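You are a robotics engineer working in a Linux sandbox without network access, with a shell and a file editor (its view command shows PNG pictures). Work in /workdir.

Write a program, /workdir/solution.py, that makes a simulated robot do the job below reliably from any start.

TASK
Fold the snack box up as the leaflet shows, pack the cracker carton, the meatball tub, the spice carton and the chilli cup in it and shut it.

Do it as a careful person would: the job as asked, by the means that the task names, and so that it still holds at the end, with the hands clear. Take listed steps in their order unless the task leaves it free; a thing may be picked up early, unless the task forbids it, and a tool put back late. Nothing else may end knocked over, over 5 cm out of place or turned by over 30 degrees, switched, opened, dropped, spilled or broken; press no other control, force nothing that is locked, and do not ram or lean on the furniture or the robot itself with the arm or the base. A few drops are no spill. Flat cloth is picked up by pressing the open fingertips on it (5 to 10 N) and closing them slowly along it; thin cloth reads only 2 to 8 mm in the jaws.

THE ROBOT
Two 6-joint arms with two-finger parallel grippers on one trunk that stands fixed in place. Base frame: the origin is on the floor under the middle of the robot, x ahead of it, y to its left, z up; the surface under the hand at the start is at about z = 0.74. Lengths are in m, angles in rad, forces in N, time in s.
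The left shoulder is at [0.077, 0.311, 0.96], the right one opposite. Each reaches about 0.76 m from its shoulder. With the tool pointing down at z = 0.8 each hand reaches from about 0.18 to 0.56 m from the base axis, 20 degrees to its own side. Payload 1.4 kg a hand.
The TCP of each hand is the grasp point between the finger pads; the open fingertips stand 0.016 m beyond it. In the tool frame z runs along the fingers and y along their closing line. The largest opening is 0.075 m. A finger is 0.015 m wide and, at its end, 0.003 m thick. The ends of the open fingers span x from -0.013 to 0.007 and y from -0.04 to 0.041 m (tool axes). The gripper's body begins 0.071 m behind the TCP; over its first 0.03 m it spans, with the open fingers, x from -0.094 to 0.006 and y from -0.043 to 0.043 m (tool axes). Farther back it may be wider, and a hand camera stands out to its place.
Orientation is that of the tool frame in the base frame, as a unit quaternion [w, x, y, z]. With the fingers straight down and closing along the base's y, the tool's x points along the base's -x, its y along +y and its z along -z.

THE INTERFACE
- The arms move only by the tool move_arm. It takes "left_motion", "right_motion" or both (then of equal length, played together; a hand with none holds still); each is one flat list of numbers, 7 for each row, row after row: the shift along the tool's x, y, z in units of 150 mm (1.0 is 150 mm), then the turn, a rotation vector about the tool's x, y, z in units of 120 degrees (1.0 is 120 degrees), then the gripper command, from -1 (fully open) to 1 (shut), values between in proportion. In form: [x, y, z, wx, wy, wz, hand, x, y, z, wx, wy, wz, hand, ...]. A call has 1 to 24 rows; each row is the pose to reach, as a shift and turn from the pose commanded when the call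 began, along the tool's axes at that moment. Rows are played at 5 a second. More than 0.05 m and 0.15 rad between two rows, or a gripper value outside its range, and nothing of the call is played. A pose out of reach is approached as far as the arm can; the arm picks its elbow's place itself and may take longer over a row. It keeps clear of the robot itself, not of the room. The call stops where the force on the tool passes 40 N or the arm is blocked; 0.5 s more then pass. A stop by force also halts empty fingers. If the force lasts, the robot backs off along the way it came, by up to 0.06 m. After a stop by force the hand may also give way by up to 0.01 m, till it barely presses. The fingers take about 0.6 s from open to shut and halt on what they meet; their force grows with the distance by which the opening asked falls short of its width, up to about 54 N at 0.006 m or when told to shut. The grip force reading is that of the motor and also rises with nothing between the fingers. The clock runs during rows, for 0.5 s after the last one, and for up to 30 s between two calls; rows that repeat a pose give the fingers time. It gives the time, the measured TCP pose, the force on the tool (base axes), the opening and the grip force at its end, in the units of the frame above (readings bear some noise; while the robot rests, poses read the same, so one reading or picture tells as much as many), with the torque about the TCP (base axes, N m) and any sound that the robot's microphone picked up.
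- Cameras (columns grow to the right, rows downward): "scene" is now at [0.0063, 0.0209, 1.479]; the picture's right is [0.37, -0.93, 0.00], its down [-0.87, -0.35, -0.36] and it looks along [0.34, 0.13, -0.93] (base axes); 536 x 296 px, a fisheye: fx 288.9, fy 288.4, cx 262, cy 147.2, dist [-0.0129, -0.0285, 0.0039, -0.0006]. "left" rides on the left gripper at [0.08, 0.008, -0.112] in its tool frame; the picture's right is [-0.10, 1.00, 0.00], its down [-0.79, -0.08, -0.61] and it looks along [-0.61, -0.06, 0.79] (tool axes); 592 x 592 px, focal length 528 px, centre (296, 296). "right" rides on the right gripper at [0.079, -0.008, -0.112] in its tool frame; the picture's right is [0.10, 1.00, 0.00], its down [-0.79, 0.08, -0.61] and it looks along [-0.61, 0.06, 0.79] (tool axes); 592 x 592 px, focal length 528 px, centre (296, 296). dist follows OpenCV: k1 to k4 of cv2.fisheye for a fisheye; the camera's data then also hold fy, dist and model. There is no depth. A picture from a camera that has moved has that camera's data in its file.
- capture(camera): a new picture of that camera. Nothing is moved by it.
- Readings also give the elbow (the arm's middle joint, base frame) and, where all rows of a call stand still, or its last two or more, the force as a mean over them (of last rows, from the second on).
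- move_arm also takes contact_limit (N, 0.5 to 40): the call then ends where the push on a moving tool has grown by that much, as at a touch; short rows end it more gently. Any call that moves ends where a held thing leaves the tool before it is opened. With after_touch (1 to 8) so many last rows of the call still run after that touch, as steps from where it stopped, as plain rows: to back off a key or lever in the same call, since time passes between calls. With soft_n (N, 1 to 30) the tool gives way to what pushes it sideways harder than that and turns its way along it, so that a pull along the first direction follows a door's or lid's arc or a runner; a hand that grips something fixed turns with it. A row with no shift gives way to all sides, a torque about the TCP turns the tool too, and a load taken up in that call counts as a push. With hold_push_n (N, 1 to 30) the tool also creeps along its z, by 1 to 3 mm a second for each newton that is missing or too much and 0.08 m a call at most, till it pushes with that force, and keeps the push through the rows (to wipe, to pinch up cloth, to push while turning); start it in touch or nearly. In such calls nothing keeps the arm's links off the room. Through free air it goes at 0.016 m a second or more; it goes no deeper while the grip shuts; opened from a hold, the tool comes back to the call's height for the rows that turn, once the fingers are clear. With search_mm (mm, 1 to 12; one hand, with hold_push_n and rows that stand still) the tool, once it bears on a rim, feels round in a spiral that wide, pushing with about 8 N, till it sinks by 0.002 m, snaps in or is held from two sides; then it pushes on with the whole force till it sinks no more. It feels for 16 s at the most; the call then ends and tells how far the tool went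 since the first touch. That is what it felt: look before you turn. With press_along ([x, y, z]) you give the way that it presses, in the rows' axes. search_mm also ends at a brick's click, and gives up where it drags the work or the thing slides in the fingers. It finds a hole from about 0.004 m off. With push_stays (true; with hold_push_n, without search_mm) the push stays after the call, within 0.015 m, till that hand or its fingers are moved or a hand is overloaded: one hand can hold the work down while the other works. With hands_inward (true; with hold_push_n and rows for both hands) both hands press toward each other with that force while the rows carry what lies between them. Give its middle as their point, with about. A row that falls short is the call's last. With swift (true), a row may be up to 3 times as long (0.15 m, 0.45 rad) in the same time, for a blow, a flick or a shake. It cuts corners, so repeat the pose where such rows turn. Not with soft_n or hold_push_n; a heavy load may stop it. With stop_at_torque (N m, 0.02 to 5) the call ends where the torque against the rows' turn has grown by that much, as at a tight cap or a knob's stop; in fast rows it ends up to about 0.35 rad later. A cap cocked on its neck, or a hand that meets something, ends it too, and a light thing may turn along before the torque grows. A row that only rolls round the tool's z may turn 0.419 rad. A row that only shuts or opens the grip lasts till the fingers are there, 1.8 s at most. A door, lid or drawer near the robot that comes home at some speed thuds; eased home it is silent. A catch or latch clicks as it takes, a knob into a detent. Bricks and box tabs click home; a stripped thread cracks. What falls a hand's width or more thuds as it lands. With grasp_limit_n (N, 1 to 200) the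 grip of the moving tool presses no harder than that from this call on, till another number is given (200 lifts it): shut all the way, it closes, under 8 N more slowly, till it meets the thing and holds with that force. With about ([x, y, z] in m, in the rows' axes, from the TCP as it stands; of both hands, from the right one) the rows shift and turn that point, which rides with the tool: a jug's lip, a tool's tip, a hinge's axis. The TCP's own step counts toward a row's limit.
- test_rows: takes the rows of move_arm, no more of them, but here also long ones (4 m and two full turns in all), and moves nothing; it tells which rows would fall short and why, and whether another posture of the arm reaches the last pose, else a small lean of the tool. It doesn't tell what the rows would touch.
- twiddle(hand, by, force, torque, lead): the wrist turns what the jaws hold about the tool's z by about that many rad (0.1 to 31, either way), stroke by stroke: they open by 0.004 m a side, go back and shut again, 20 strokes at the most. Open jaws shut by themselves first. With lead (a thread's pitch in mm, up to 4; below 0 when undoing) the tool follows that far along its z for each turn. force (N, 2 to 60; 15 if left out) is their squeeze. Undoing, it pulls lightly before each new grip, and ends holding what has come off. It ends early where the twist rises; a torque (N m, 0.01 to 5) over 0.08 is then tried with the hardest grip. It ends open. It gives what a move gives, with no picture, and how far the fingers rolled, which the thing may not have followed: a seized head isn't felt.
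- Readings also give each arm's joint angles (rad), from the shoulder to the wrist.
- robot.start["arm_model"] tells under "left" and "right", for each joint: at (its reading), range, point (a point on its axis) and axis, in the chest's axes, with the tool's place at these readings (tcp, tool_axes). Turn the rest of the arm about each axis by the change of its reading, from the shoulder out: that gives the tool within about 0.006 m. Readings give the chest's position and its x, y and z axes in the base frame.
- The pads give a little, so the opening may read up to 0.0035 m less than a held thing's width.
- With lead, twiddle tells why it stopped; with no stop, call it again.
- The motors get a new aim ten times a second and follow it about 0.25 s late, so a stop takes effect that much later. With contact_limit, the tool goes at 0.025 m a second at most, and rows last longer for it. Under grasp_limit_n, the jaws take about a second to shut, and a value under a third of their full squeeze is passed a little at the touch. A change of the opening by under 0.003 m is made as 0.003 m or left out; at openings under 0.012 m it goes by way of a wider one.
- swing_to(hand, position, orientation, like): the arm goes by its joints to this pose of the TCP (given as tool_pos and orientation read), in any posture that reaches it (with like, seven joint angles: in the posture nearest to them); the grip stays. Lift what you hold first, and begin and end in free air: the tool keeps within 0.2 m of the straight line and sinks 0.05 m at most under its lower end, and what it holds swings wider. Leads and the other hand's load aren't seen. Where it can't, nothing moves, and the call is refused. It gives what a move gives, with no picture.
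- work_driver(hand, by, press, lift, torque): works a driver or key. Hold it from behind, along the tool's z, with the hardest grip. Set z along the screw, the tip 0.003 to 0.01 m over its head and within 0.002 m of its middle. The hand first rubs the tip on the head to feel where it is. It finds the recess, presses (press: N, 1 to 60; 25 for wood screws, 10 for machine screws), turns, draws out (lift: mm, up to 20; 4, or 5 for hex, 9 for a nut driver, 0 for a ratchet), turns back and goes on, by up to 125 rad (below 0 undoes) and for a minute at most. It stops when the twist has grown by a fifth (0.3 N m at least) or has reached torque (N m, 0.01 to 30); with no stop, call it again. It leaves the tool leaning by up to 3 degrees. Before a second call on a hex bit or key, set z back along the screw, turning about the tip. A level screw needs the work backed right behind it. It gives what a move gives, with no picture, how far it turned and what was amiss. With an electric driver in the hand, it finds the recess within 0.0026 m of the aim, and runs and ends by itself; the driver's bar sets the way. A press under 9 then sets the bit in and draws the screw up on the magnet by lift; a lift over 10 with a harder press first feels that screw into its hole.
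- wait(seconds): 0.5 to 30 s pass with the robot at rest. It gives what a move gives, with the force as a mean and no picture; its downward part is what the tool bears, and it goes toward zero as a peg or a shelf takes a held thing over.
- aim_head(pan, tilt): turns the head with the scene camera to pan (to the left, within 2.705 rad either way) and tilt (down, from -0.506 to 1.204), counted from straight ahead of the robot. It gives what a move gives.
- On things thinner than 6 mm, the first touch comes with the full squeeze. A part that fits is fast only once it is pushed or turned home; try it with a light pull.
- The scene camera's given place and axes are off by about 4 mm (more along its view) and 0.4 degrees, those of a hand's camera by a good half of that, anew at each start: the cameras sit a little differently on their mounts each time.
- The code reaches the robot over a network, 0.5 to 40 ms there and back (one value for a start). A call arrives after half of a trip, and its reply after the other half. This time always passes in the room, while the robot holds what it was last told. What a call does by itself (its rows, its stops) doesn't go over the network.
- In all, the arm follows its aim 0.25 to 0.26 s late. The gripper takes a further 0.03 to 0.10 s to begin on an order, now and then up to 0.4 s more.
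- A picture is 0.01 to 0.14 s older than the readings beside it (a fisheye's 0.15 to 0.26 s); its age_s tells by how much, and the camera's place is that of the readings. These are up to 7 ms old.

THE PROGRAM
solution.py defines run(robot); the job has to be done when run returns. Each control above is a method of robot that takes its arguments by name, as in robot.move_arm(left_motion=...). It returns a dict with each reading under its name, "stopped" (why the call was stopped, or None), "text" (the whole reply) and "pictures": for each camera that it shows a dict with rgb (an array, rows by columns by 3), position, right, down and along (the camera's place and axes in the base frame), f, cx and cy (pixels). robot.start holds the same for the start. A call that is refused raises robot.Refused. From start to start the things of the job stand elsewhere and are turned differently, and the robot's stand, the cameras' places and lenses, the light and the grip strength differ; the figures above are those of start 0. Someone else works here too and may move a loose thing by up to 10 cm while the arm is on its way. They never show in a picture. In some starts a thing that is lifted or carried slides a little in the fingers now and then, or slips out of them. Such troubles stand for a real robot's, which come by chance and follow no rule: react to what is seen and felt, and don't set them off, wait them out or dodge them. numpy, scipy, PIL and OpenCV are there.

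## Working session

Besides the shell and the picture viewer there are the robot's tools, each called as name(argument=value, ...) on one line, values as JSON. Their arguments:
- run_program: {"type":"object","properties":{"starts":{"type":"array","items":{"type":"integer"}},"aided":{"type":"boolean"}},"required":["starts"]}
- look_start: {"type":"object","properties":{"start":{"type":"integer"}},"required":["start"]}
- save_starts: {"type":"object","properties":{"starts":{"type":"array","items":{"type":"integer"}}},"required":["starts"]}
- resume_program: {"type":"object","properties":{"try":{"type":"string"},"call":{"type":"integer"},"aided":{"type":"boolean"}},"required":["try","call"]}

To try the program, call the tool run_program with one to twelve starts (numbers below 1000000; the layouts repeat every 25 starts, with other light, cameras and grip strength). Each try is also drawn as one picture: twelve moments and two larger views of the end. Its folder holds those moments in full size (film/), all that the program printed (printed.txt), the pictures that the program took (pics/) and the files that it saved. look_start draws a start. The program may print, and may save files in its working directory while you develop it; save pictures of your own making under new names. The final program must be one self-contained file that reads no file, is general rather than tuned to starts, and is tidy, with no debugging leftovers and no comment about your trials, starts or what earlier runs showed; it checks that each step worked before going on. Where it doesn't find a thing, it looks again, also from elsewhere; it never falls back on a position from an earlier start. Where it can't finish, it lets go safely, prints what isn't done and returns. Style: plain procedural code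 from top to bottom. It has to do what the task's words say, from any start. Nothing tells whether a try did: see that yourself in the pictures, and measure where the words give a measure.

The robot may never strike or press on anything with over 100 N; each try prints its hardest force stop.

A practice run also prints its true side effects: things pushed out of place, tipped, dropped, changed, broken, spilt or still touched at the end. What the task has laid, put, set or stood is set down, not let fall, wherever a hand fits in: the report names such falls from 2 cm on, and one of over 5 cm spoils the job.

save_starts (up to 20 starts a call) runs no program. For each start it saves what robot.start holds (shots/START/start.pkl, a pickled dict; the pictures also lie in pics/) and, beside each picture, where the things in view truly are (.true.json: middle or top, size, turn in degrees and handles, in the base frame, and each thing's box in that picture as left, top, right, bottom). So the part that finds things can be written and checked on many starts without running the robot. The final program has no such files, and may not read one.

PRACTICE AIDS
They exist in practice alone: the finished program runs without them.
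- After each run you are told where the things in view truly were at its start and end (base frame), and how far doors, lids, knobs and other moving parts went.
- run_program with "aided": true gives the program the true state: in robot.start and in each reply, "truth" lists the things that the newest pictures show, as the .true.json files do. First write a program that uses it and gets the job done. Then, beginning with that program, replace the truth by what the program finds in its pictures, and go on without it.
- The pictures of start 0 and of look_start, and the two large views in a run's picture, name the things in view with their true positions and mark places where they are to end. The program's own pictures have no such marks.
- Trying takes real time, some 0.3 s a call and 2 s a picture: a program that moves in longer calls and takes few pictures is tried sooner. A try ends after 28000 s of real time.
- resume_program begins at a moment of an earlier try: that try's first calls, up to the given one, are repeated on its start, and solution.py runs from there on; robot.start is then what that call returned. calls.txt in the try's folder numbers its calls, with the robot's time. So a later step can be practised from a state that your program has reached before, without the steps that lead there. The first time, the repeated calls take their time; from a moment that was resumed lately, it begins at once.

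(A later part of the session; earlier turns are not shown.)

```bash
cd /workdir && wc -l src/*.py && cat src/a_arm.py src/b_box.py
```

```text
  366 src/a_arm.py
  104 src/b_box.py
  100 src/c_route.py
  254 src/d_see.py
  168 src/e_look.py
   76 src/f_survey.py
  125 src/g_hold.py
  234 src/h_fold.py
  102 src/k_job.py
 1529 total
"""Fold the snack box as its leaflet shows, pack the four goods in it and shut it.

Lengths are in mm, angles in degrees (joint angles in rad), forces in N.
The box frame has its origin under the middle of the box's base, y toward the front wall and z up.
"""
import re

import cv2
import numpy as np
from scipy.spatial import KDTree
from scipy.spatial.transform import Rotation

HANDS = ("left", "right")
OTHER = {"left": "right", "right": "left"}
S = {}  # the robot, its last readings and all that has been measured so far


class Trouble(Exception):
    """A step that could not be done."""


# ------------------------------------------------------------------ frames

X, Y, Z = np.eye(3)


def vec(*values):
    return np.array(values, float)


def unit(v):
    return v / np.maximum(np.linalg.norm(v, axis=-1, keepdims=True), 1e-9)


def spin(rotvec):
    return cv2.Rodrigues(np.array(rotvec, float))[0]


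def unspin(matrix):
    return Rotation.from_matrix(matrix).as_rotvec()


def rot(axis, degrees):
    return spin(np.radians(degrees) * np.asarray(axis, float))


def heading(degrees):
    return vec(np.cos(np.radians(degrees)), np.sin(np.radians(degrees)), 0)


def bearing(v):
    return np.degrees(np.arctan2(v[1], v[0]))


def wrap(degrees, period=360):
    return (degrees + period / 2) % period - period / 2


# ------------------------------------------------------------------ arm model

SIDE = {"left": 1, "right": -1}
JOINT_LOW = vec(-2.57, -1.52, 0.35, -1.52, 0.05, -2.04)
JOINT_HIGH = vec(3.0, 2.04, 3.04, 1.52, 3.09, 2.04)
JOINT_POINTS = vec([60, 0, -40.9], [80, 0, 0], [80, 0, 264], [325, 0, 324], [399, 0, 324], [434.4, 0, 324])
LINK_MASS = vec(0, 1.47, 0.98, 0.47, 0.40, 0.6)
LINK_MIDDLE = vec([60, 0, 0], [80, 0, 130], [200, 0, 320], [380, 0, 375], [400, 0, 324], [480, 0, 315])
STIFFNESS = vec(80, 80, 80, 10, 10, 10)  # N m per rad
USUAL_LAG = np.radians([0.2, 0.65, 0.45, 0.45, 0.45, 0.4])  # by which friction holds a joint back
MOST_SHIFT = 84  # with its command much farther off than this, the arm counts as blocked
DOWN = np.diag([-1.0, 1, -1])
FINGER_END = 16  # beyond the TCP
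OPEN = 75


def shoulder(hand):
    return vec(60, 300 * SIDE[hand], 960)


def links(hand, q):
    """Joint points, joint axes, link frames, TCP and tool axes at these joint angles."""
    s = SIDE[hand]
    turn, shift = np.eye(3), vec(0, 300 * s, 960)
    points, axes, frames = [], [], []
    for point, axis, angle in zip(JOINT_POINTS, (-s * Z, Y, Y, Y, s * Z, -s * X), q - vec(0, 0, 1, 0, 1, 0) * np.pi / 2):
        points.append(turn @ point + shift)
        axes.append(turn @ axis)
        turn = turn @ spin(axis * angle)
        shift = points[-1] - turn @ point
        frames.append((turn, shift))
    return np.array(points), np.array(axes), frames, turn @ vec(565.4, 0, 280) + shift, turn @ rot(Y, 90)


def joints_at(hand, tcp, axes):
    """Joint angles for a tool pose; the elbow comes out straight where the pose is too far away."""
    s = SIDE[hand]
    wrist = tcp - axes @ vec(44, 0, 166.4) - shoulder(hand)
    yaw = np.arctan2(wrist[1], wrist[0])
    local = spin(-yaw * Z) @ axes
    sway = np.arcsin(np.clip(local[1, 2], -1, 1))
    pitch = (np.arctan2(-local[2, 2], local[0, 2]) + np.pi / 2) % (2 * np.pi) - np.pi / 2
    out, up = np.hypot(*wrist[:2]) - 20 - 74 * np.cos(pitch), wrist[2] + 74 * np.sin(pitch)
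    far, upper, fore = np.hypot(out, up), 264, np.hypot(245, 60)
    elbow = np.pi - np.arccos(np.clip((upper**2 + fore**2 - far**2) / (2 * upper * fore), -1, 1)) + np.arctan2(60, 245)
    lift = np.arctan2(out, up) - np.arccos(np.clip((upper**2 + far**2 - fore**2) / (2 * upper * far), -1, 1))
    rest = (spin(pitch * Y) @ spin(sway * Z)).T @ local
    roll = np.arctan2(rest[2, 1], rest[1, 1])
    return vec(-s * yaw, lift, elbow, pitch - lift - elbow + np.pi / 2, np.pi / 2 + s * sway, -s * roll)


def weight_torques(hand, q):
    points, axes, frames, _, _ = links(hand, q)
    middles = np.array([turn @ middle + shift for (turn, shift), middle in zip(frames, LINK_MIDDLE)])
    return vec(*[axes[j] @ np.cross(LINK_MASS[j:] @ (middles[j:] - points[j]), -0.00981 * Z) for j in range(6)])


def true_pose(hand, q, errors=None):
    """Where the tool truly is. errors: joint offsets, joint flex, the base's shift and turn."""
    e = S["errors"][hand] if errors is None else errors
    tcp, axes = links(hand, q + e[0:6] + e[6:12] * weight_torques(hand, q))[3:]
    tilt = spin(e[15:18])
    return shoulder(hand) + tilt @ (tcp - shoulder(hand)) + e[12:15], tilt @ axes


def true_joints(hand, tcp, axes):
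    """The joint readings at which the tool truly has this pose."""
    e = S["errors"][hand]
    back = spin(-e[15:18])
    q = joints_at(hand, shoulder(hand) + back @ (tcp - e[12:15] - shoulder(hand)), back @ axes) - e[0:6]
    return q - e[6:12] * weight_torques(hand, q)


# ------------------------------------------------------------------ moving
#
# An aim tells where a fingertip is to be: the middle between the fingertips (finger 0), or the
# inner edge of the one on the tool's +y or -y side (finger 1 or -1), and with what force it pushes.
# The jaws are told to shut by squeeze beyond the width that they are expected to have.


def aim(tip, axes, width=0, finger=0, force=(0, 0, 0), squeeze=0):
    return {"tip": vec(*tip), "axes": axes, "width": width, "finger": finger, "force": vec(*force), "squeeze": squeeze}


def tip_offset(width, finger):
    return vec(0, finger * width / 2, FINGER_END)


def tcp_of(goal):
    return goal["tip"] - goal["axes"] @ tip_offset(goal["width"], goal["finger"])


def joints_for(hand, goal):
    return true_joints(hand, tcp_of(goal), goal["axes"])


def spare(hand, goal):
    """How far (rad) the arm stays from its limits at this aim."""
    q = joints_for(hand, goal)
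    return min((q - JOINT_LOW).min(), (JOINT_HIGH - q).min(), (q[2] - JOINT_LOW[2]) / 2)


def read_pose(hand):
    w, *xyz = S["reply"][hand + "_orientation"]
    return 1000 * vec(*S["reply"][hand + "_tool_pos"]), Rotation.from_quat([*xyz, w]).as_matrix()


def read_joints(hand):
    return joints_at(hand, *read_pose(hand))


def read_width(hand):
    return 1000 * S["reply"][hand + "_gripper_width"]


def read_tip(hand, finger=0):
    tcp, axes = true_pose(hand, read_joints(hand))
    return tcp + axes @ tip_offset(read_width(hand), finger)


def leverage(hand, q, width, finger):
    """Joint torques per newton at the fingertip."""
    points, axes, _, tcp, tool = links(hand, q)
    return np.cross(axes, tcp + tool @ tip_offset(width, finger) - points) / 1000


def read_push(hand, finger=0):
    """The force that the fingertip exerts, from how far the soft joints trail their command."""
    q, trust = read_joints(hand), vec(1, 0.7, 1, 8, 8, 8)
    torques = STIFFNESS * (joints_at(hand, *S["sent"][hand]) - S["sense"][hand] * S["lag"][hand] - q)
    return np.linalg.lstsq(leverage(hand, q, read_width(hand), finger) * trust[:, None], torques * trust, rcond=None)[0]


def call(name, **arguments):
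    reply = getattr(S["robot"], name)(**arguments)
    if "left_tool_pos" in reply:
        S["reply"] = reply
    return reply


def adopt(hand, width):
    """Make the pose at which the arm stands its command."""
    S["sent"][hand], S["sense"][hand] = read_pose(hand), np.zeros(6)
    tcp, axes = true_pose(hand, read_joints(hand))
    S["aim"][hand] = aim(tcp + FINGER_END * axes[:, 2], axes, width)
    try:
        call("swing_to", hand=hand, position=S["reply"][hand + "_tool_pos"], orientation=S["reply"][hand + "_orientation"])
    except S["robot"].Refused:
        pass


def steps(start, goals, step, turn):
    """The aims from start through the goals, at most step and turn apart."""
    way = []
    for goal in goals:
        first = tcp_of(start) + start["axes"] @ tip_offset(start["width"], goal["finger"])
        about = unspin(start["axes"].T @ goal["axes"])
        far = max(np.linalg.norm(goal["tip"] - first), np.linalg.norm(tcp_of(goal) - tcp_of(start)))
        pushed = np.linalg.norm(goal["force"] - start["force"])
        count = int(np.ceil(max(far / step, np.degrees(np.linalg.norm(about)) / turn, pushed / 5, 0.01) - 1e-3))
        for t in np.arange(1, count + 1) / count:
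            way.append(aim(first + t * (goal["tip"] - first), start["axes"] @ spin(t * about),
                           start["width"] + t * (goal["width"] - start["width"]), goal["finger"],
                           start["force"] + t * (goal["force"] - start["force"]), goal["squeeze"]))
        start = goal
    return way


def nearest_joints(hand, goal):
    """Joint angles for an aim; where the wrist is at its end, the fingertip keeps its place and the tool its lean less."""
    q = joints_for(hand, goal)
    while ((q < JOINT_LOW) | (q > JOINT_HIGH))[3:].any():
        q[3:] += np.clip(np.clip(q, JOINT_LOW + 1e-3, JOINT_HIGH - 1e-3) - q, -0.03, 0.03)[3:]
        tcp, axes = true_pose(hand, q)
        miss = goal["tip"] - tcp - axes @ tip_offset(goal["width"], goal["finger"])
        q[:3] += np.linalg.lstsq(1000 * leverage(hand, q, goal["width"], goal["finger"])[:3].T, miss, rcond=0.1)[0]
    return q


def commands(hand, way):
    """Tool poses to command along the way, led on by what friction and the wanted force take from the joints."""
    poses, before = [], read_joints(hand)
    for goal in way:
        q = nearest_joints(hand, goal)
        S["sense"][hand] = np.clip(S["sense"][hand] + (q - before) / vec(1, 1, 1, 2, 2, 2) / 0.0006, -1, 1)
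        load = leverage(hand, q, goal["width"], goal["finger"]) @ goal["force"] / STIFFNESS
        load /= max(1, np.linalg.norm(links(hand, q + load)[3] - links(hand, q)[3]) / MOST_SHIFT)
        poses.append(links(hand, np.clip(q + S["sense"][hand] * S["lag"][hand] + load, JOINT_LOW, JOINT_HIGH))[3:])
        before = q
    return poses


def play(ways, persist=3, **options):
    """Take one or both hands along ways of equal length; up to persist times they go on after a slip in the jaws."""
    poses = {hand: [S["sent"][hand]] + commands(hand, way) for hand, way in ways.items()}
    rows, places = [], []
    for i in range(len(next(iter(ways.values())))):
        legs = {hand: (p[i + 1][0] - p[i][0], unspin(p[i][1].T @ p[i + 1][1])) for hand, p in poses.items()}
        count = 1 + int(max(max(np.linalg.norm(shift) / 48, np.linalg.norm(about) / 0.145) for shift, about in legs.values()))
        for t in np.arange(1, count + 1) / count:
            places.append(i)
            rows.append({hand: (poses[hand][i][0] + t * shift, poses[hand][i][1] @ spin(t * about), ways[hand][i])
                         for hand, (shift, about) in legs.items()})
    for first in range(0, len(rows), 24):
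        motions = {hand + "_motion": [] for hand in ways}
        for row in rows[first:first + 24]:
            for hand, (tcp, axes, goal) in row.items():
                origin, frame = S["sent"][hand]
                grip = np.clip(1 - 2 * (goal["width"] - goal["squeeze"]) / OPEN, -1, 1)
                motions[hand + "_motion"] += vec(*((tcp - origin) @ frame / 150), *np.degrees(unspin(frame.T @ axes)) / 120, grip).tolist()
        reply = call("move_arm", **motions, **options)
        stopped = reply["stopped"] or ("out of reach" if "out of reach" in reply["text"] else None)
        if stopped:
            where = re.search(r"stopped in row (\d+)", reply["text"])
            last = first + (int(where[1]) if where else len(rows[first:first + 24])) - 1
            recover({hand: goal for hand, (_, _, goal) in rows[min(last, len(rows) - 1)].items()})
            if persist and "left the tool" in reply["text"]:
                return play({hand: way[places[min(last, len(rows) - 1)]:] for hand, way in ways.items()}, persist - 1, **options)
            raise Trouble("the " + " or ".join(ways) + " arm stopped: " + stopped)
        for hand, (tcp, axes, goal) in row.items():
            S["sent"][hand], S["aim"][hand] = (tcp, axes), goal


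def recover(reached):
    """A stop takes the load off both hands; the one that had no part in it bears on again."""
    bearing_on = {hand: [goal] for hand, goal in S["aim"].items() if hand not in reached and goal["force"].any()}
    for hand in HANDS:
        goal = reached.get(hand, S["aim"][hand])
        adopt(hand, goal["width"] - goal["squeeze"])
    if bearing_on:
        play(bearing_on)


def move(hand, goals, step=25, turn=5.5, rest=0, **options):
    way = steps(S["aim"][hand], goals, step, turn)
    play({hand: way + way[-1:] * rest}, **options)


def set_jaws(hand, width):
    move(hand, [dict(S["aim"][hand], width=width, squeeze=0)], rest=2)


def backed(goal, by, **changes):
    """The aim drawn back along the fingers."""
    return dict(goal, tip=goal["tip"] - by * goal["axes"][:, 2], **changes)


def across(v, goal):
    """What is left of v beside the direction in which the aim pushes."""
    return v - unit(goal["force"]) * (v @ unit(goal["force"]))


def work(ways, firm=6, close=2):
    """Take the soft arms along their ways against what they meet, step by step.

    Each hand pushes as its aim says and, across that, with up to firm more to keep to its way.
    """
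    for left in range(len(next(iter(ways.values()))), 0, -1):
        goals = {hand: way[-left] for hand, way in ways.items()}
        for _ in range(4):
            extra = {hand: across(read_push(hand, goal["finger"]), goal) for hand, goal in goals.items()}
            play({hand: [dict(goal, force=goal["force"] + unit(extra[hand]) * min(firm, np.linalg.norm(extra[hand])))]
                  for hand, goal in goals.items()})
            miss = max(np.linalg.norm(across(read_tip(hand, goal["finger"]) - goal["tip"], goal)) for hand, goal in goals.items())
            if miss < (close if left == 1 else 6):
                break
        S["aim"].update(goals)
        if miss > 14:
            raise Trouble("something is in the " + " or ".join(ways) + " hand's way")


def braced(hand, way):
    """Ways for both hands; the other one stays where it holds the box and takes up half of this one's level push."""
    holding = S["aim"][OTHER[hand]]
    return {hand: way, OTHER[hand]: [dict(holding, force=holding["force"][2] * Z - goal["force"] * [0.5, 0.5, 0]) for goal in way]}


def shove(hand, goals, most, close=4):
    """Push along each aim's force, harder and harder till the fingertip gets there."""
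    need = np.linalg.norm(goals[0]["force"])
    for goal in goals:
        along = unit(goal["force"])
        for _ in range(4):
            play(braced(hand, [dict(goal, force=need * along)]))
            miss = (goal["tip"] - read_tip(hand, goal["finger"])) @ along
            need = np.clip(need + 0.2 * miss, 0.01, most)
            if miss < close:
                break
        if miss > 14:
            raise Trouble("what the " + hand + " hand pushes does not give way")


def lean(toward, by, roll=0):
    """Tool axes with the gripper's body leant toward a bearing; at roll 0 the +y finger is on that side."""
    return rot(Z, toward) @ rot(Y, by) @ rot(Z, roll - 90) @ DOWN


def begin(robot):
    S.update(robot=robot, reply=robot.start, sent={}, aim={}, mount={}, lens={}, things={}, calibrated=False)
    S["errors"] = {"left": USUAL_ERRORS.copy(), "right": USUAL_ERRORS.copy(), "scene": np.zeros(24)}
    for hand in HANDS:
        (place, axes), (tcp, tool) = picture_pose(robot.start["pictures"][hand]), read_pose(hand)
        S["mount"][hand] = (place - tcp) @ tool, tool.T @ axes
        S["lens"][hand] = {key: robot.start["pictures"][hand][key] for key in ("f", "cx", "cy")}
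    S["lag"] = {hand: USUAL_LAG.copy() for hand in HANDS}
    S["sense"] = {hand: np.zeros(6) for hand in HANDS}
    for hand in HANDS:
        adopt(hand, OPEN)


# ------------------------------------------------------------------ the box

BASE_X, BASE_Y = 91.5, 81.5
EAR_Y, WALL_Y, TOP_Y = 78.2, 130.6, 137.5
WING_X, FLAP_Y = 87.0, 284.0
TABLE = 740


def mirrored(half):
    return half + [(-x, y) for x, y in half[::-1]]


def panel_table():
    """name: parent, a point of its crease, the way it extends when flat, its outline in the flat blank."""
    table = {
        "base": (None, (0, 0), (0, 1), mirrored([(BASE_X, BASE_Y), (BASE_X, -BASE_Y)])),
        "front wall": ("base", (0, BASE_Y), (0, 1), mirrored([(92.9, WALL_Y), (92.9, BASE_Y)])),
        "wall top": ("front wall", (0, WALL_Y), (0, 1), mirrored([(88.5, TOP_Y), (88.9, WALL_Y)])),
        "inner wall": ("wall top", (0, TOP_Y), (0, 1), mirrored(
            [(34, 183.5), (35, 186.5), (67.5, 186.5), (68.5, 183.5), (85.7, 183.5), (88.5, TOP_Y)])),
        "back wall": ("base", (0, -BASE_Y), (0, -1), mirrored([(BASE_X, -BASE_Y), (BASE_X, -WALL_Y)])),
        "lid": ("back wall", (0, -WALL_Y), (0, -1), mirrored([(WING_X, -WALL_Y), (WING_X, -FLAP_Y)])),
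        "flap": ("lid", (0, -FLAP_Y), (0, -1), mirrored([(82.1, -FLAP_Y), (70.4, -324.7)])),
    }
    for end, s in ENDS.items():
        for name, parent, crease, out, outline in (
                (" side", "base", (BASE_X, 0), (1, 0),
                 [(BASE_X, EAR_Y), (140.4, EAR_Y), (140.4, -EAR_Y), (BASE_X, -EAR_Y)]),
                (" front ear", end + " side", (0, EAR_Y), (0, 1),
                 [(94.7, EAR_Y), (94.7, 137.3), (128.4, 137.3), (138.5, 117.1), (138.4, EAR_Y)]),
                (" back ear", end + " side", (0, -EAR_Y), (0, -1),
                 [(138.4, -EAR_Y), (138.5, -115), (128.4, -135.1), (94.6, -135.1), (94.6, -EAR_Y)]),
                (" wing", "lid", (WING_X, 0), (1, 0),
                 [(WING_X, -137.1), (99.3, -141), (110.3, -152), (119.3, -165.6), (127.8, -182.5), (127.8, -261.5),
                  (WING_X, -277.5)])):
            table[end + name] = (parent, (s * crease[0], crease[1]), (s * out[0], out[1]),
                                 [(s * x, y) for x, y in outline[::s]])
    return table


ENDS = {"far": 1, "near": -1}
PANELS = panel_table()
CREASES = list(PANELS)[1:]


def panel_frames(angles):
    """For each panel, the turn and shift that take the flat blank's points to their place in the box frame."""
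    frames = {"base": (np.eye(3), np.zeros(3))}
    for name in CREASES:
        parent, crease, out, _ = PANELS[name]
        turn, shift = frames[parent]
        fold, pivot = rot(np.cross([*out, 0], Z), angles[name]), vec(*crease, 1)
        frames[name] = turn @ fold, shift + turn @ (pivot - fold @ pivot)
    return frames


def on_panel(name, point, changes=None):
    """Box-frame place of a point of the flat blank, as the box stands or with some angles changed."""
    turn, shift = panel_frames({**S["angles"], **(changes or {})})[name]
    return turn @ np.array(point, float) + shift


def from_box(points):
    x, y, yaw = S["box"]
    return vec(x, y, TABLE) + np.array(points, float) @ rot(Z, yaw).T


def to_box(points):
    x, y, yaw = S["box"]
    return (points - vec(x, y, TABLE)) @ rot(Z, yaw)


def at(tip, axes, width=0, finger=0, force=(0, 0, 0), squeeze=0):
    """An aim given in the box frame."""
    turn = rot(Z, S["box"][2])
    return aim(from_box(tip), turn @ axes, width, finger, turn @ vec(*force), squeeze)


def moved(goal, by, **changes):
    """The aim shifted in the box frame."""
    return dict(goal, tip=goal["tip"] + rot(Z, S["box"][2]) @ vec(*by), **changes)


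def tilted(x, y):
    """Tool axes leant toward +x and +y by these angles, the jaws closing along y."""
    along = -unit(vec(np.tan(np.radians(x)), np.tan(np.radians(y)), 1))
    return facing(along, np.cross(along, unit(np.cross(Y, along))))


def facing(along, closing):
    """Tool axes from the direction of the fingers and that of the +y finger."""
    return np.c_[np.cross(closing, along), closing, along]


def pinching(grip, changes=None, width=2, force=(0, 0, 0)):
    """The aim that has the jaws round a panel; at the card's own width they pinch it.

    grip: the panel and, on the flat blank, the fingertips' place, their bearing and whether the +y finger is on top.
    """
    name, point, pointing, upper = grip
    turn, shift = panel_frames({**S["angles"], **(changes or {})})[name]
    return at(turn @ vec(*point, 1) + shift, turn @ facing(heading(pointing), upper * Z), width, 0, force, 4 * (width == 2))
```

```bash
cd /workdir && cat src/g_hold.py src/h_fold.py
```

```text
# ------------------------------------------------------------------ holding and shifting the box


def arrive(hand, goal):
    """Come through free air to an aim by the box, and see from there that the box is still where it was."""
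    if abs(read_width(hand) - goal["width"]) > 4:
        set_jaws(hand, goal["width"])
    swing(hand, goal, rest=2)
    if S["calibrated"]:
        view = snap(hand)
        adjust([view], [], (12, 7), leeway=(3, 0.005))
        match_card(view, 6)
        if view["support"][1].sum() < 0.3 * (len(view["support"][1]) - 30):
            raise Trouble("the box is not where it was")


def press(hand, spot, axes, force):
    """Come down on a spot of the box lightly with the shut fingers, then bear on it."""
    goal = at(spot, axes)
    arrive(hand, moved(goal, 45 * Z))
    move(hand, [moved(goal, 15 * Z)])
    move(hand, [moved(goal, -3 * Z), moved(goal, -3 * Z, force=-force * Z)], step=5)
    move(hand, [dict(goal, tip=read_tip(hand), force=-force * Z)])


def reaching(hand, spot, toward, by, roll=0):
    """Tool axes for a spot of the box, leant by at least so much, and by more where the arm's reach needs it."""
    for angle in range(by, 50, 3):
        if spare(hand, at(spot, lean(toward, angle, roll))) > 0.15:
            break
    return lean(toward, angle, roll)


def hold_front():
    """The left hand holds the box down by its flat front wall."""
    press("left", (0, 95, 2), reaching("left", (0, 95, 2), 115, 32), 14)


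def hold_wall_top(x=0, by=35, force=12):
    press("left", (x, 77, 53), tilted(-12, by), force)


def hold_wall():
    """The left hand grips the rolled front wall and bears down on it."""
    goal = at((5, 78, 28), tilted(-28, 0), 35)
    arrive("left", moved(goal, 60 * Z))
    move("left", [goal, dict(goal, width=15)])
    move("left", [dict(goal, width=9, squeeze=9)], rest=3, grasp_limit_n=25)
    move("left", [dict(goal, width=9, squeeze=9, force=-8 * Z)])


def let_go(hand):
    """Take the load off a hand where it stands, open what it grips and draw it back."""
    goal, width = S["aim"][hand], read_width(hand)
    here = aim(read_tip(hand), goal["axes"], width)
    if goal["force"].any():
        move(hand, [dict(here, width=goal["width"], squeeze=goal["squeeze"])], step=15)
    if goal["squeeze"] or (width > 1 and S["reply"][hand + "_grasp_force"] > 3):
        here = dict(here, width=min(OPEN, width + 20))
        move(hand, [here], rest=2)
    move(hand, [moved(backed(here, 3), 3 * Z), moved(backed(here, 25), 25 * Z)], step=15)


def ways_with_box(hands, place):
    """The ways along which these hands go with the box to a new place; the box is then taken to be there."""
    first, turn = S["box"], rot(Z, -S["box"][2])
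    held = {hand: dict(S["aim"][hand], tip=to_box(S["aim"][hand]["tip"]), axes=turn @ S["aim"][hand]["axes"]) for hand in hands}
    ways = {hand: [] for hand in hands}
    for S["box"] in np.linspace(first, place, 3 + int(np.linalg.norm((place - first) * [1, 1, 4]) / 10)):
        for hand, goal in held.items():
            ways[hand].append(at(**goal))
    return ways


def stands_at(place):
    return (abs(S["box"] - place) < (12, 15, 5)).all()


def slide(place):
    """Slide the flat blank under both hands; where the left one doesn't reach it, the right one draws it nearer."""
    front, back = (0, 160, 2), (0, -200, 2)
    toward = bearing(to_box(shoulder("left")) - front)
    if spare("left", at(front, reaching("left", front, toward, 25))) > 0.1:
        press("right", back, reaching("right", back, bearing(to_box(shoulder("right")) - back), 10), 9)
        press("left", front, reaching("left", front, toward, 25), 9)
        hands = HANDS
    else:
        press("right", (0, -40, 2), reaching("right", (0, -40, 2), bearing(to_box(shoulder("right"))), 10), 9)
        hands, place = ["right"], vec(*place[:2], S["box"][2])
    work(ways_with_box(hands, place), close=4)
    for hand in hands:
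        let_go(hand)


def side_grip(end, y=0, leaning=0, height=25):
    s = ENDS[end]
    return end + " side", (s * (90.5 + height), y), 90 + s * (90 + leaning), -s


def take(grip, force, room=45, opening=30):
    """Pinch a panel with the right hand."""
    arrive("right", backed(pinching(grip, width=opening), room))
    close_on(grip, force, opening)


def close_on(grip, force, opening=30):
    move("right", [pinching(grip, width=opening)], step=20)
    for _ in range(3):
        move("right", [pinching(grip)], rest=3, grasp_limit_n=force)
        if read_width("right") < 4:
            return
    raise Trouble("the jaws did not close on the " + grip[0])


def carry(place):
    """Move the box by one of its upright sides."""
    grips = [side_grip(end, 10, height=30) for end in ENDS if S["angles"][end + " side"] > 60]
    shift = np.r_[place[:2] - S["box"][:2], 0]
    grip = max(grips, key=lambda grip: min(spare("right", moved(pinching(grip, {grip[0]: 90}), t * shift)) for t in (0, 1)))
    take(grip, 30)
    move("right", [pinching(grip, {grip[0]: 90})])
    play(ways_with_box(["right"], place))
    let_go("right")


# ------------------------------------------------------------------ folding


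def lift_side(end):
    """Hook the back ear between the fingertips, edge to edge, and tip it up; its side comes along."""
    s, y = ENDS[end], -104

    def hooked(tip, tilt, width, finger, down=0.0, squeeze=0):
        return at(tip, lean(0, -s * tilt), width, finger, (0, 0, -down), squeeze)

    arrive("right", hooked((s * 145, y, 60), -4, 66, s))
    hold_front()
    move("right", [hooked((s * 145, y, 22), -4, 66, s)], rest=2, grasp_limit_n=7.5)
    move("right", [hooked((s * 145, y, 1), -4, 66, s), hooked((s * 145, y, 0), -4, 66, s, 3)], step=4)
    floor = to_box(read_tip("right", s))[2]
    work({"right": [at((s * 138, y, floor), lean(0, 4 * s), 66, s, (-2 * s, 0, -2))]}, firm=3, close=3)
    outer = vec(*to_box(read_tip("right", s))[:2], floor)
    closing = zip(np.r_[np.arange(66, 42, -2.5), 43.5, 43.5, 43.5], [-3.5, -2.7, -1.9, -1, 0] + [1] * 8, [2, 5, 9] + [12] * 10)
    play({"right": [hooked(outer, -4, 66, s, 3, 66)] + [hooked(outer + [-s * width, 0, 2], tilt, width, -s, down, width)
                                                       for width, tilt, down in closing]})
    inner = vec(*to_box(read_tip("right", s))[:2], floor) - 43 * s * X
    for _ in range(4):
        if read_width("right") > 41:
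            move("right", [hooked(inner, 1, 43, -s, 9, 43)], step=4, rest=2, grasp_limit_n=22)
        if read_width("right") < 43.5:
            break
    if not 41 < read_width("right") < 44:
        raise Trouble("the fingertips did not catch the " + end + " side")
    inner = vec(*to_box(read_tip("right", -s))[:2], floor + 1)
    move("right", [hooked(inner, 6, 43, -s, 12, 43)], turn=3)
    for tilt, down in ((12, 8), (25, 2), (40, 2), (48, 2)):
        move("right", [hooked(inner + tilt / 12 * Z, tilt, 43, -s, down, 43)], turn=4)
    inner, up = to_box(read_tip("right", -s)), -lean(0, -s * 48)[:, 2]
    move("right", [hooked(inner + Z, 48, 43, -s, 0, 43)], rest=1)
    move("right", [hooked(inner + out * up + rise * Z, tilt, width, -s)
                   for out, rise, tilt, width in ((2, 0, 48, 48), (10, 0, 45, 50), (20, 8, 36, 50), (20, 45, 10, 50))], step=10)
    S["angles"][end + " side"] = 20
    let_go("left")


def raise_side(end):
    """Sweep the lifted side upright by its edge, turn it far inward in the jaws and press its crease."""
    s, name, y = ENDS[end], end + " side", -45
    now = S["angles"][name]

    def behind_edge(angle, force=0, aside=0, above=0):
        hinge, edge = (on_panel(name, (s * x, y, 0), {name: angle}) for x in (BASE_X, 140.4))
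        tip = vec(edge[0] + s * aside, y, max(2, edge[2] - 13) + above)
        return at(tip, lean(0, 5 * s), 60, s, force * np.cos(np.radians(angle)) * unit(hinge - edge))

    def on_face(angle, tool, width=2, push=(0, 0)):
        tip = on_panel(name, (s * 125.4, y, 0), {name: angle})
        return at(tip, lean(0, s * (90 - tool)), width, s, push[0] * rot(Y, s * push[1]) @ -Z, 5 * (width == 2))

    arrive("right", behind_edge(now, 0, 9, 55))
    hold_front()
    move("right", [behind_edge(now, 0, 9, 10)])
    move("right", [behind_edge(now, 0, 9), behind_edge(now, 4)], step=4)
    work(braced("right", [behind_edge(angle, 5) for angle in np.linspace(now, 84, 9)]), close=5)
    move("right", [on_face(86, 86, 30), on_face(86, 86, push=(2, 0))], rest=2, grasp_limit_n=50)
    move("right", [on_face(angle, angle, push=(2, 0)) for angle in np.linspace(86, 130, 6)[1:]])
    pressing = steps(S["aim"]["right"], [on_face(130, 130, 2, (7, 30)), on_face(132, 132, 22, (10, 30)),
                                         on_face(135, 105, 25, (11, 27)), on_face(146, 100, 25, (17, 20))], 10, 5.5)
    play(braced("right", pressing + pressing[-1:] * 3))
    play(braced("right", steps(pressing[-1], [on_face(135, 100, 25, (5, 25)), on_face(115, 95, 30), on_face(85, 90, 35)], 8, 5.5)))
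    S["angles"][name] = 80
    move("right", [moved(S["aim"]["right"], 40 * Z)])
    let_go("left")


def crease(grip, peak, hold, giving=None):
    """Pinch a panel, turn it about its crease up to the peak and ease it back; other panels give by so many degrees."""
    name, now, rest = grip[0], dict(S["angles"]), 0.55 * peak - 3

    def turned(angle, width=2):
        share = np.clip((angle - 60) / (peak - 60), 0, 1)
        return pinching(grip, {name: angle, **{other: now[other] + share * by for other, by in (giving or {}).items()}}, width)

    arrive("right", backed(turned(now[name], 35), 45))
    hold()
    close_on(grip, 40, 35)
    move("right", [turned(angle) for angle in np.r_[np.linspace(now[name], peak, 16), np.linspace(peak, rest, 8)]], turn=8)
    S["angles"][name] = rest
    move("right", [turned(rest, 25)], rest=1)
    move("right", [backed(turned(rest, 25), 40)], step=20)
    let_go("left")


def flatten(name, spot, along, slant, flip, away, hold):
    """Set the jaws across the V of a panel and its parent and shut them, so that the crease keeps a right angle.

    spot lies on the crease; the fingers point along it, slanted toward the V's opening, and come from the direction away.
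    """
    parent, hinge, out, outline = PANELS[name]
    out, length, now = vec(*out, 0), max((vec(*outline) - hinge) @ out), S["angles"][name]
    turn, shift = panel_frames(S["angles"])[parent]

    def astride(angle, extra=0, force=0, back=0):
        gape = np.radians(180 - angle)
        low, high = -31 * out, (length if length < 45 else 31) * (Z * np.sin(gape) - out * np.cos(gape))
        split = max(np.arctan2((high - low) @ out, (high - low) @ Z), gape / 4)
        closing, opening = out * np.sin(split) + Z * np.cos(split), Z * np.sin(split) - out * np.cos(split)
        deep = max(low @ opening, high @ opening) + 5
        first, last = -deep * np.tan(split) - 1.2, min(length, deep / np.cos(gape - split)) * np.sin(gape - split) + 1.2
        tip = vec(*spot, 1) + (deep - 6) * opening + (first + last) / 2 * closing + back * away
        axes = facing(along * np.cos(np.radians(slant)) + opening * np.sin(np.radians(slant)), flip * np.cross(along, opening))
        return at(turn @ tip + shift, turn @ axes, min(OPEN, last - first + extra), 0, -force * turn @ out)

    arrive("right", astride(now, 20, back=55))
    hold()
    move("right", [astride(now, 12)], grasp_limit_n=45)
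    play({"right": [astride(angle, force=1.8) for angle in np.r_[np.arange(now, 174, 6), [174] * 3]]})
    play({"right": [astride(angle) for angle in (160, 145, 130, 115, 100)] + [astride(88, 15)] * 2})
    S["angles"][name] = 92
    move("right", [astride(88, 15, back=55)])
    let_go("left")


def turn_front_ear(end):
    s, side = ENDS[end], end + " side"
    spot = (-70 * s, 170, 2)
    axes = reaching("left", spot, 120, 42, -90) if s > 0 else reaching("left", spot, 90, 42)
    crease((end + " front ear", (s * 122, 123), 90 + 90 * s, -1), 152, lambda: press("left", spot, axes, 12),
           {side: max(0, 88 - S["angles"][side])})


def raise_front_wall():
    """The right hand tips the box, the left fingers slip under the inner wall's edge and push the front wall up."""
    grip = side_grip("far", -50, -22)
    take(grip, 40)
    held, pivot, tipping = S["aim"]["right"], from_box([0, -324, 0]), rot(rot(Z, S["box"][2]) @ X, 4.5)
    move("right", [dict(held, tip=pivot + tipping @ (held["tip"] - pivot) + 6 * Z, axes=tipping @ held["axes"])], step=10)
    set_jaws("left", 0)
    swing("left", at((0, 212, 60), tilted(-30, 42)))
    move("left", [at((0, y, z), tilted(-30, 42)) for y, z in ((205, 18), (168, 13))], step=10)
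    move("right", [held, pinching(grip, {"far side": 86}, force=-14 * Z)], step=10)
    for y, z, by in ((164, 18, 42), (151, 35, 42), (131, 55, 40), (113, 68, 36), (95, 74, 33), (75, 76, 30)):
        way = steps(S["aim"]["left"], [at((0, y, z), tilted(-30, by))], 14, 8)
        work(braced("left", way), close=4)
    S["angles"]["front wall"] = 90


def roll_front_wall():
    """Stand the front wall up and roll the inner wall over the ears, down into the box."""
    raise_front_wall()
    grip, place = side_grip("far", -50, -22), station("roll")
    if place[1] > S["box"][1] + 10:
        move("right", [pinching(grip, {"far side": 88}, force=-2 * Z)], step=10)
        play(ways_with_box(HANDS, vec(S["box"][0], place[1], S["box"][2])))
    move("right", [pinching(grip, {"far side": 89}, force=-16 * Z)], step=10)

    def rolling(angle, by, width, force):
        folds = {"front wall": 90, "wall top": min(90, 0.85 * angle), "inner wall": angle - min(90, 0.85 * angle)}
        tip = on_panel("inner wall", (0, 174, -1.5), folds)
        return at(tip, tilted(-30, by), width, -1, force * (on_panel("inner wall", (0, 174, -0.5), folds) - tip))

    move("left", [rolling(15, 28, 0, 2)])
    for stage in ([(28, 28, 5, 3), (45, 22, 25, 3)], [(60, 16, 45, 5), (75, 10, 55, 5)], [(90, 5, 55, 6)], [(105, 0, 50, 4)]):
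        shove("left", [rolling(*values) for values in stage], 12)
    S["angles"].update({"wall top": 85, "inner wall": 90})
    for z, width in ((36, 44), (28, 39), (22, 35), (17, 30)):
        shove("left", [at((0, 83 - width, z), tilted(-30, 0), width, -1, -6 * Z)], 15, close=2)
    for width in (22, 15):
        move("left", [at((0, 83, 16), tilted(-30, 0), width, 1, -3 * Z)], step=5, rest=1, grasp_limit_n=12)
    move("left", [at((0, 83, 18), tilted(-30, 0), 9, 1, -2 * Z, 9)], rest=5)
    move("left", [at((0, 78, 20), tilted(-30, 0), 22)], rest=2)
    move("left", [at((0, 78, 75), tilted(-30, 0), 22)])
    press_wall_home()
    let_go("right")


def press_wall_home():
    """Press on the rolled wall's top, which sends its tabs into their slots."""
    set_jaws("left", 0)
    for force in (2, 5, 8, 12, 16):
        move("left", [at((0, 75, 52), tilted(-20, 10), force=-force * Z)], step=6)
    let_go("left")


def turn_back_ear(end):
    s = ENDS[end]
    crease((end + " back ear", (s * 122, -121), 90 + 90 * s, 1), 150, hold_wall_top)


def flatten_back_ear(end):
    s = ENDS[end]
    flatten(end + " back ear", (s * 120.5, -EAR_Y), -s * X, 0, s, s * X, hold_wall_top)


def raise_back_wall():
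    """Pitch the box up about its back crease; the table holds the back wall down."""
    take(side_grip("far", -45, 37, 27), 55, room=60, opening=25)
    held, pivot, axis = S["aim"]["right"], from_box([0, -BASE_Y, 1]), rot(Z, S["box"][2]) @ X

    def pitched(angle, down):
        return dict(held, tip=pivot + rot(axis, angle) @ (held["tip"] - pivot), axes=rot(axis, angle) @ held["axes"], force=-down * Z)

    move("right", [pitched(angle, min(5, angle / 12)) for angle in np.r_[6:91:6, 83:54:-7]])
    move("right", [pitched(angle, 0) for angle in np.linspace(50, 0, 8)])
    S["angles"].update({"back wall": 27, "lid": 4})
    let_go("right")


def raise_lid():
    """Pinch the flap, stand the lid upright and push down along it, which creases it at the back wall."""
    grip, wall, lid = ("flap", (0, -308), 34, 1), S["angles"]["back wall"], S["angles"]["lid"]

    def standing(wall_angle, slope, force=(0, 0, 0), width=2):
        return pinching(grip, {"back wall": wall_angle, "lid": slope - wall_angle}, width, force)

    take(grip, 40, room=55, opening=50)
    move("right", [standing(*angles) for angles in np.linspace((wall, wall + lid), (50, 90), 9)[1:]])
    move("right", [standing(angle, 90, -down * Z) for angle, down in ((30, 3), (10, 6), (0, 8))])
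    move("right", [standing(0, slope, (0, 0.1 * (97 - slope), -8.5)) for slope in (105, 120)])
    move("right", [standing(0, 90, -6 * Z), standing(10, 90, -3 * Z), standing(25, 88)])
    S["angles"].update({"back wall": 23, "lid": 43})
    move("right", [standing(25, 88, width=30)], rest=1)
    move("right", [backed(standing(25, 88, width=30), 45)], step=20)


def turn_wing(end):
    s = ENDS[end]
    crease((end + " wing", (s * 116, -248), 90 if s > 0 else 62, 1), 112, hold_wall)


def flatten_wing(end):
    s = ENDS[end]
    flatten(end + " wing", (s * WING_X, -246), Y, 25 * (s < 0), s, unit(s * X - Z), hold_wall)


def turn_flap():
    crease(("flap", (0, -308), 54, 1), 118, lambda: hold_wall_top(10, 50, 16), {"lid": -10, "back wall": -13})
```

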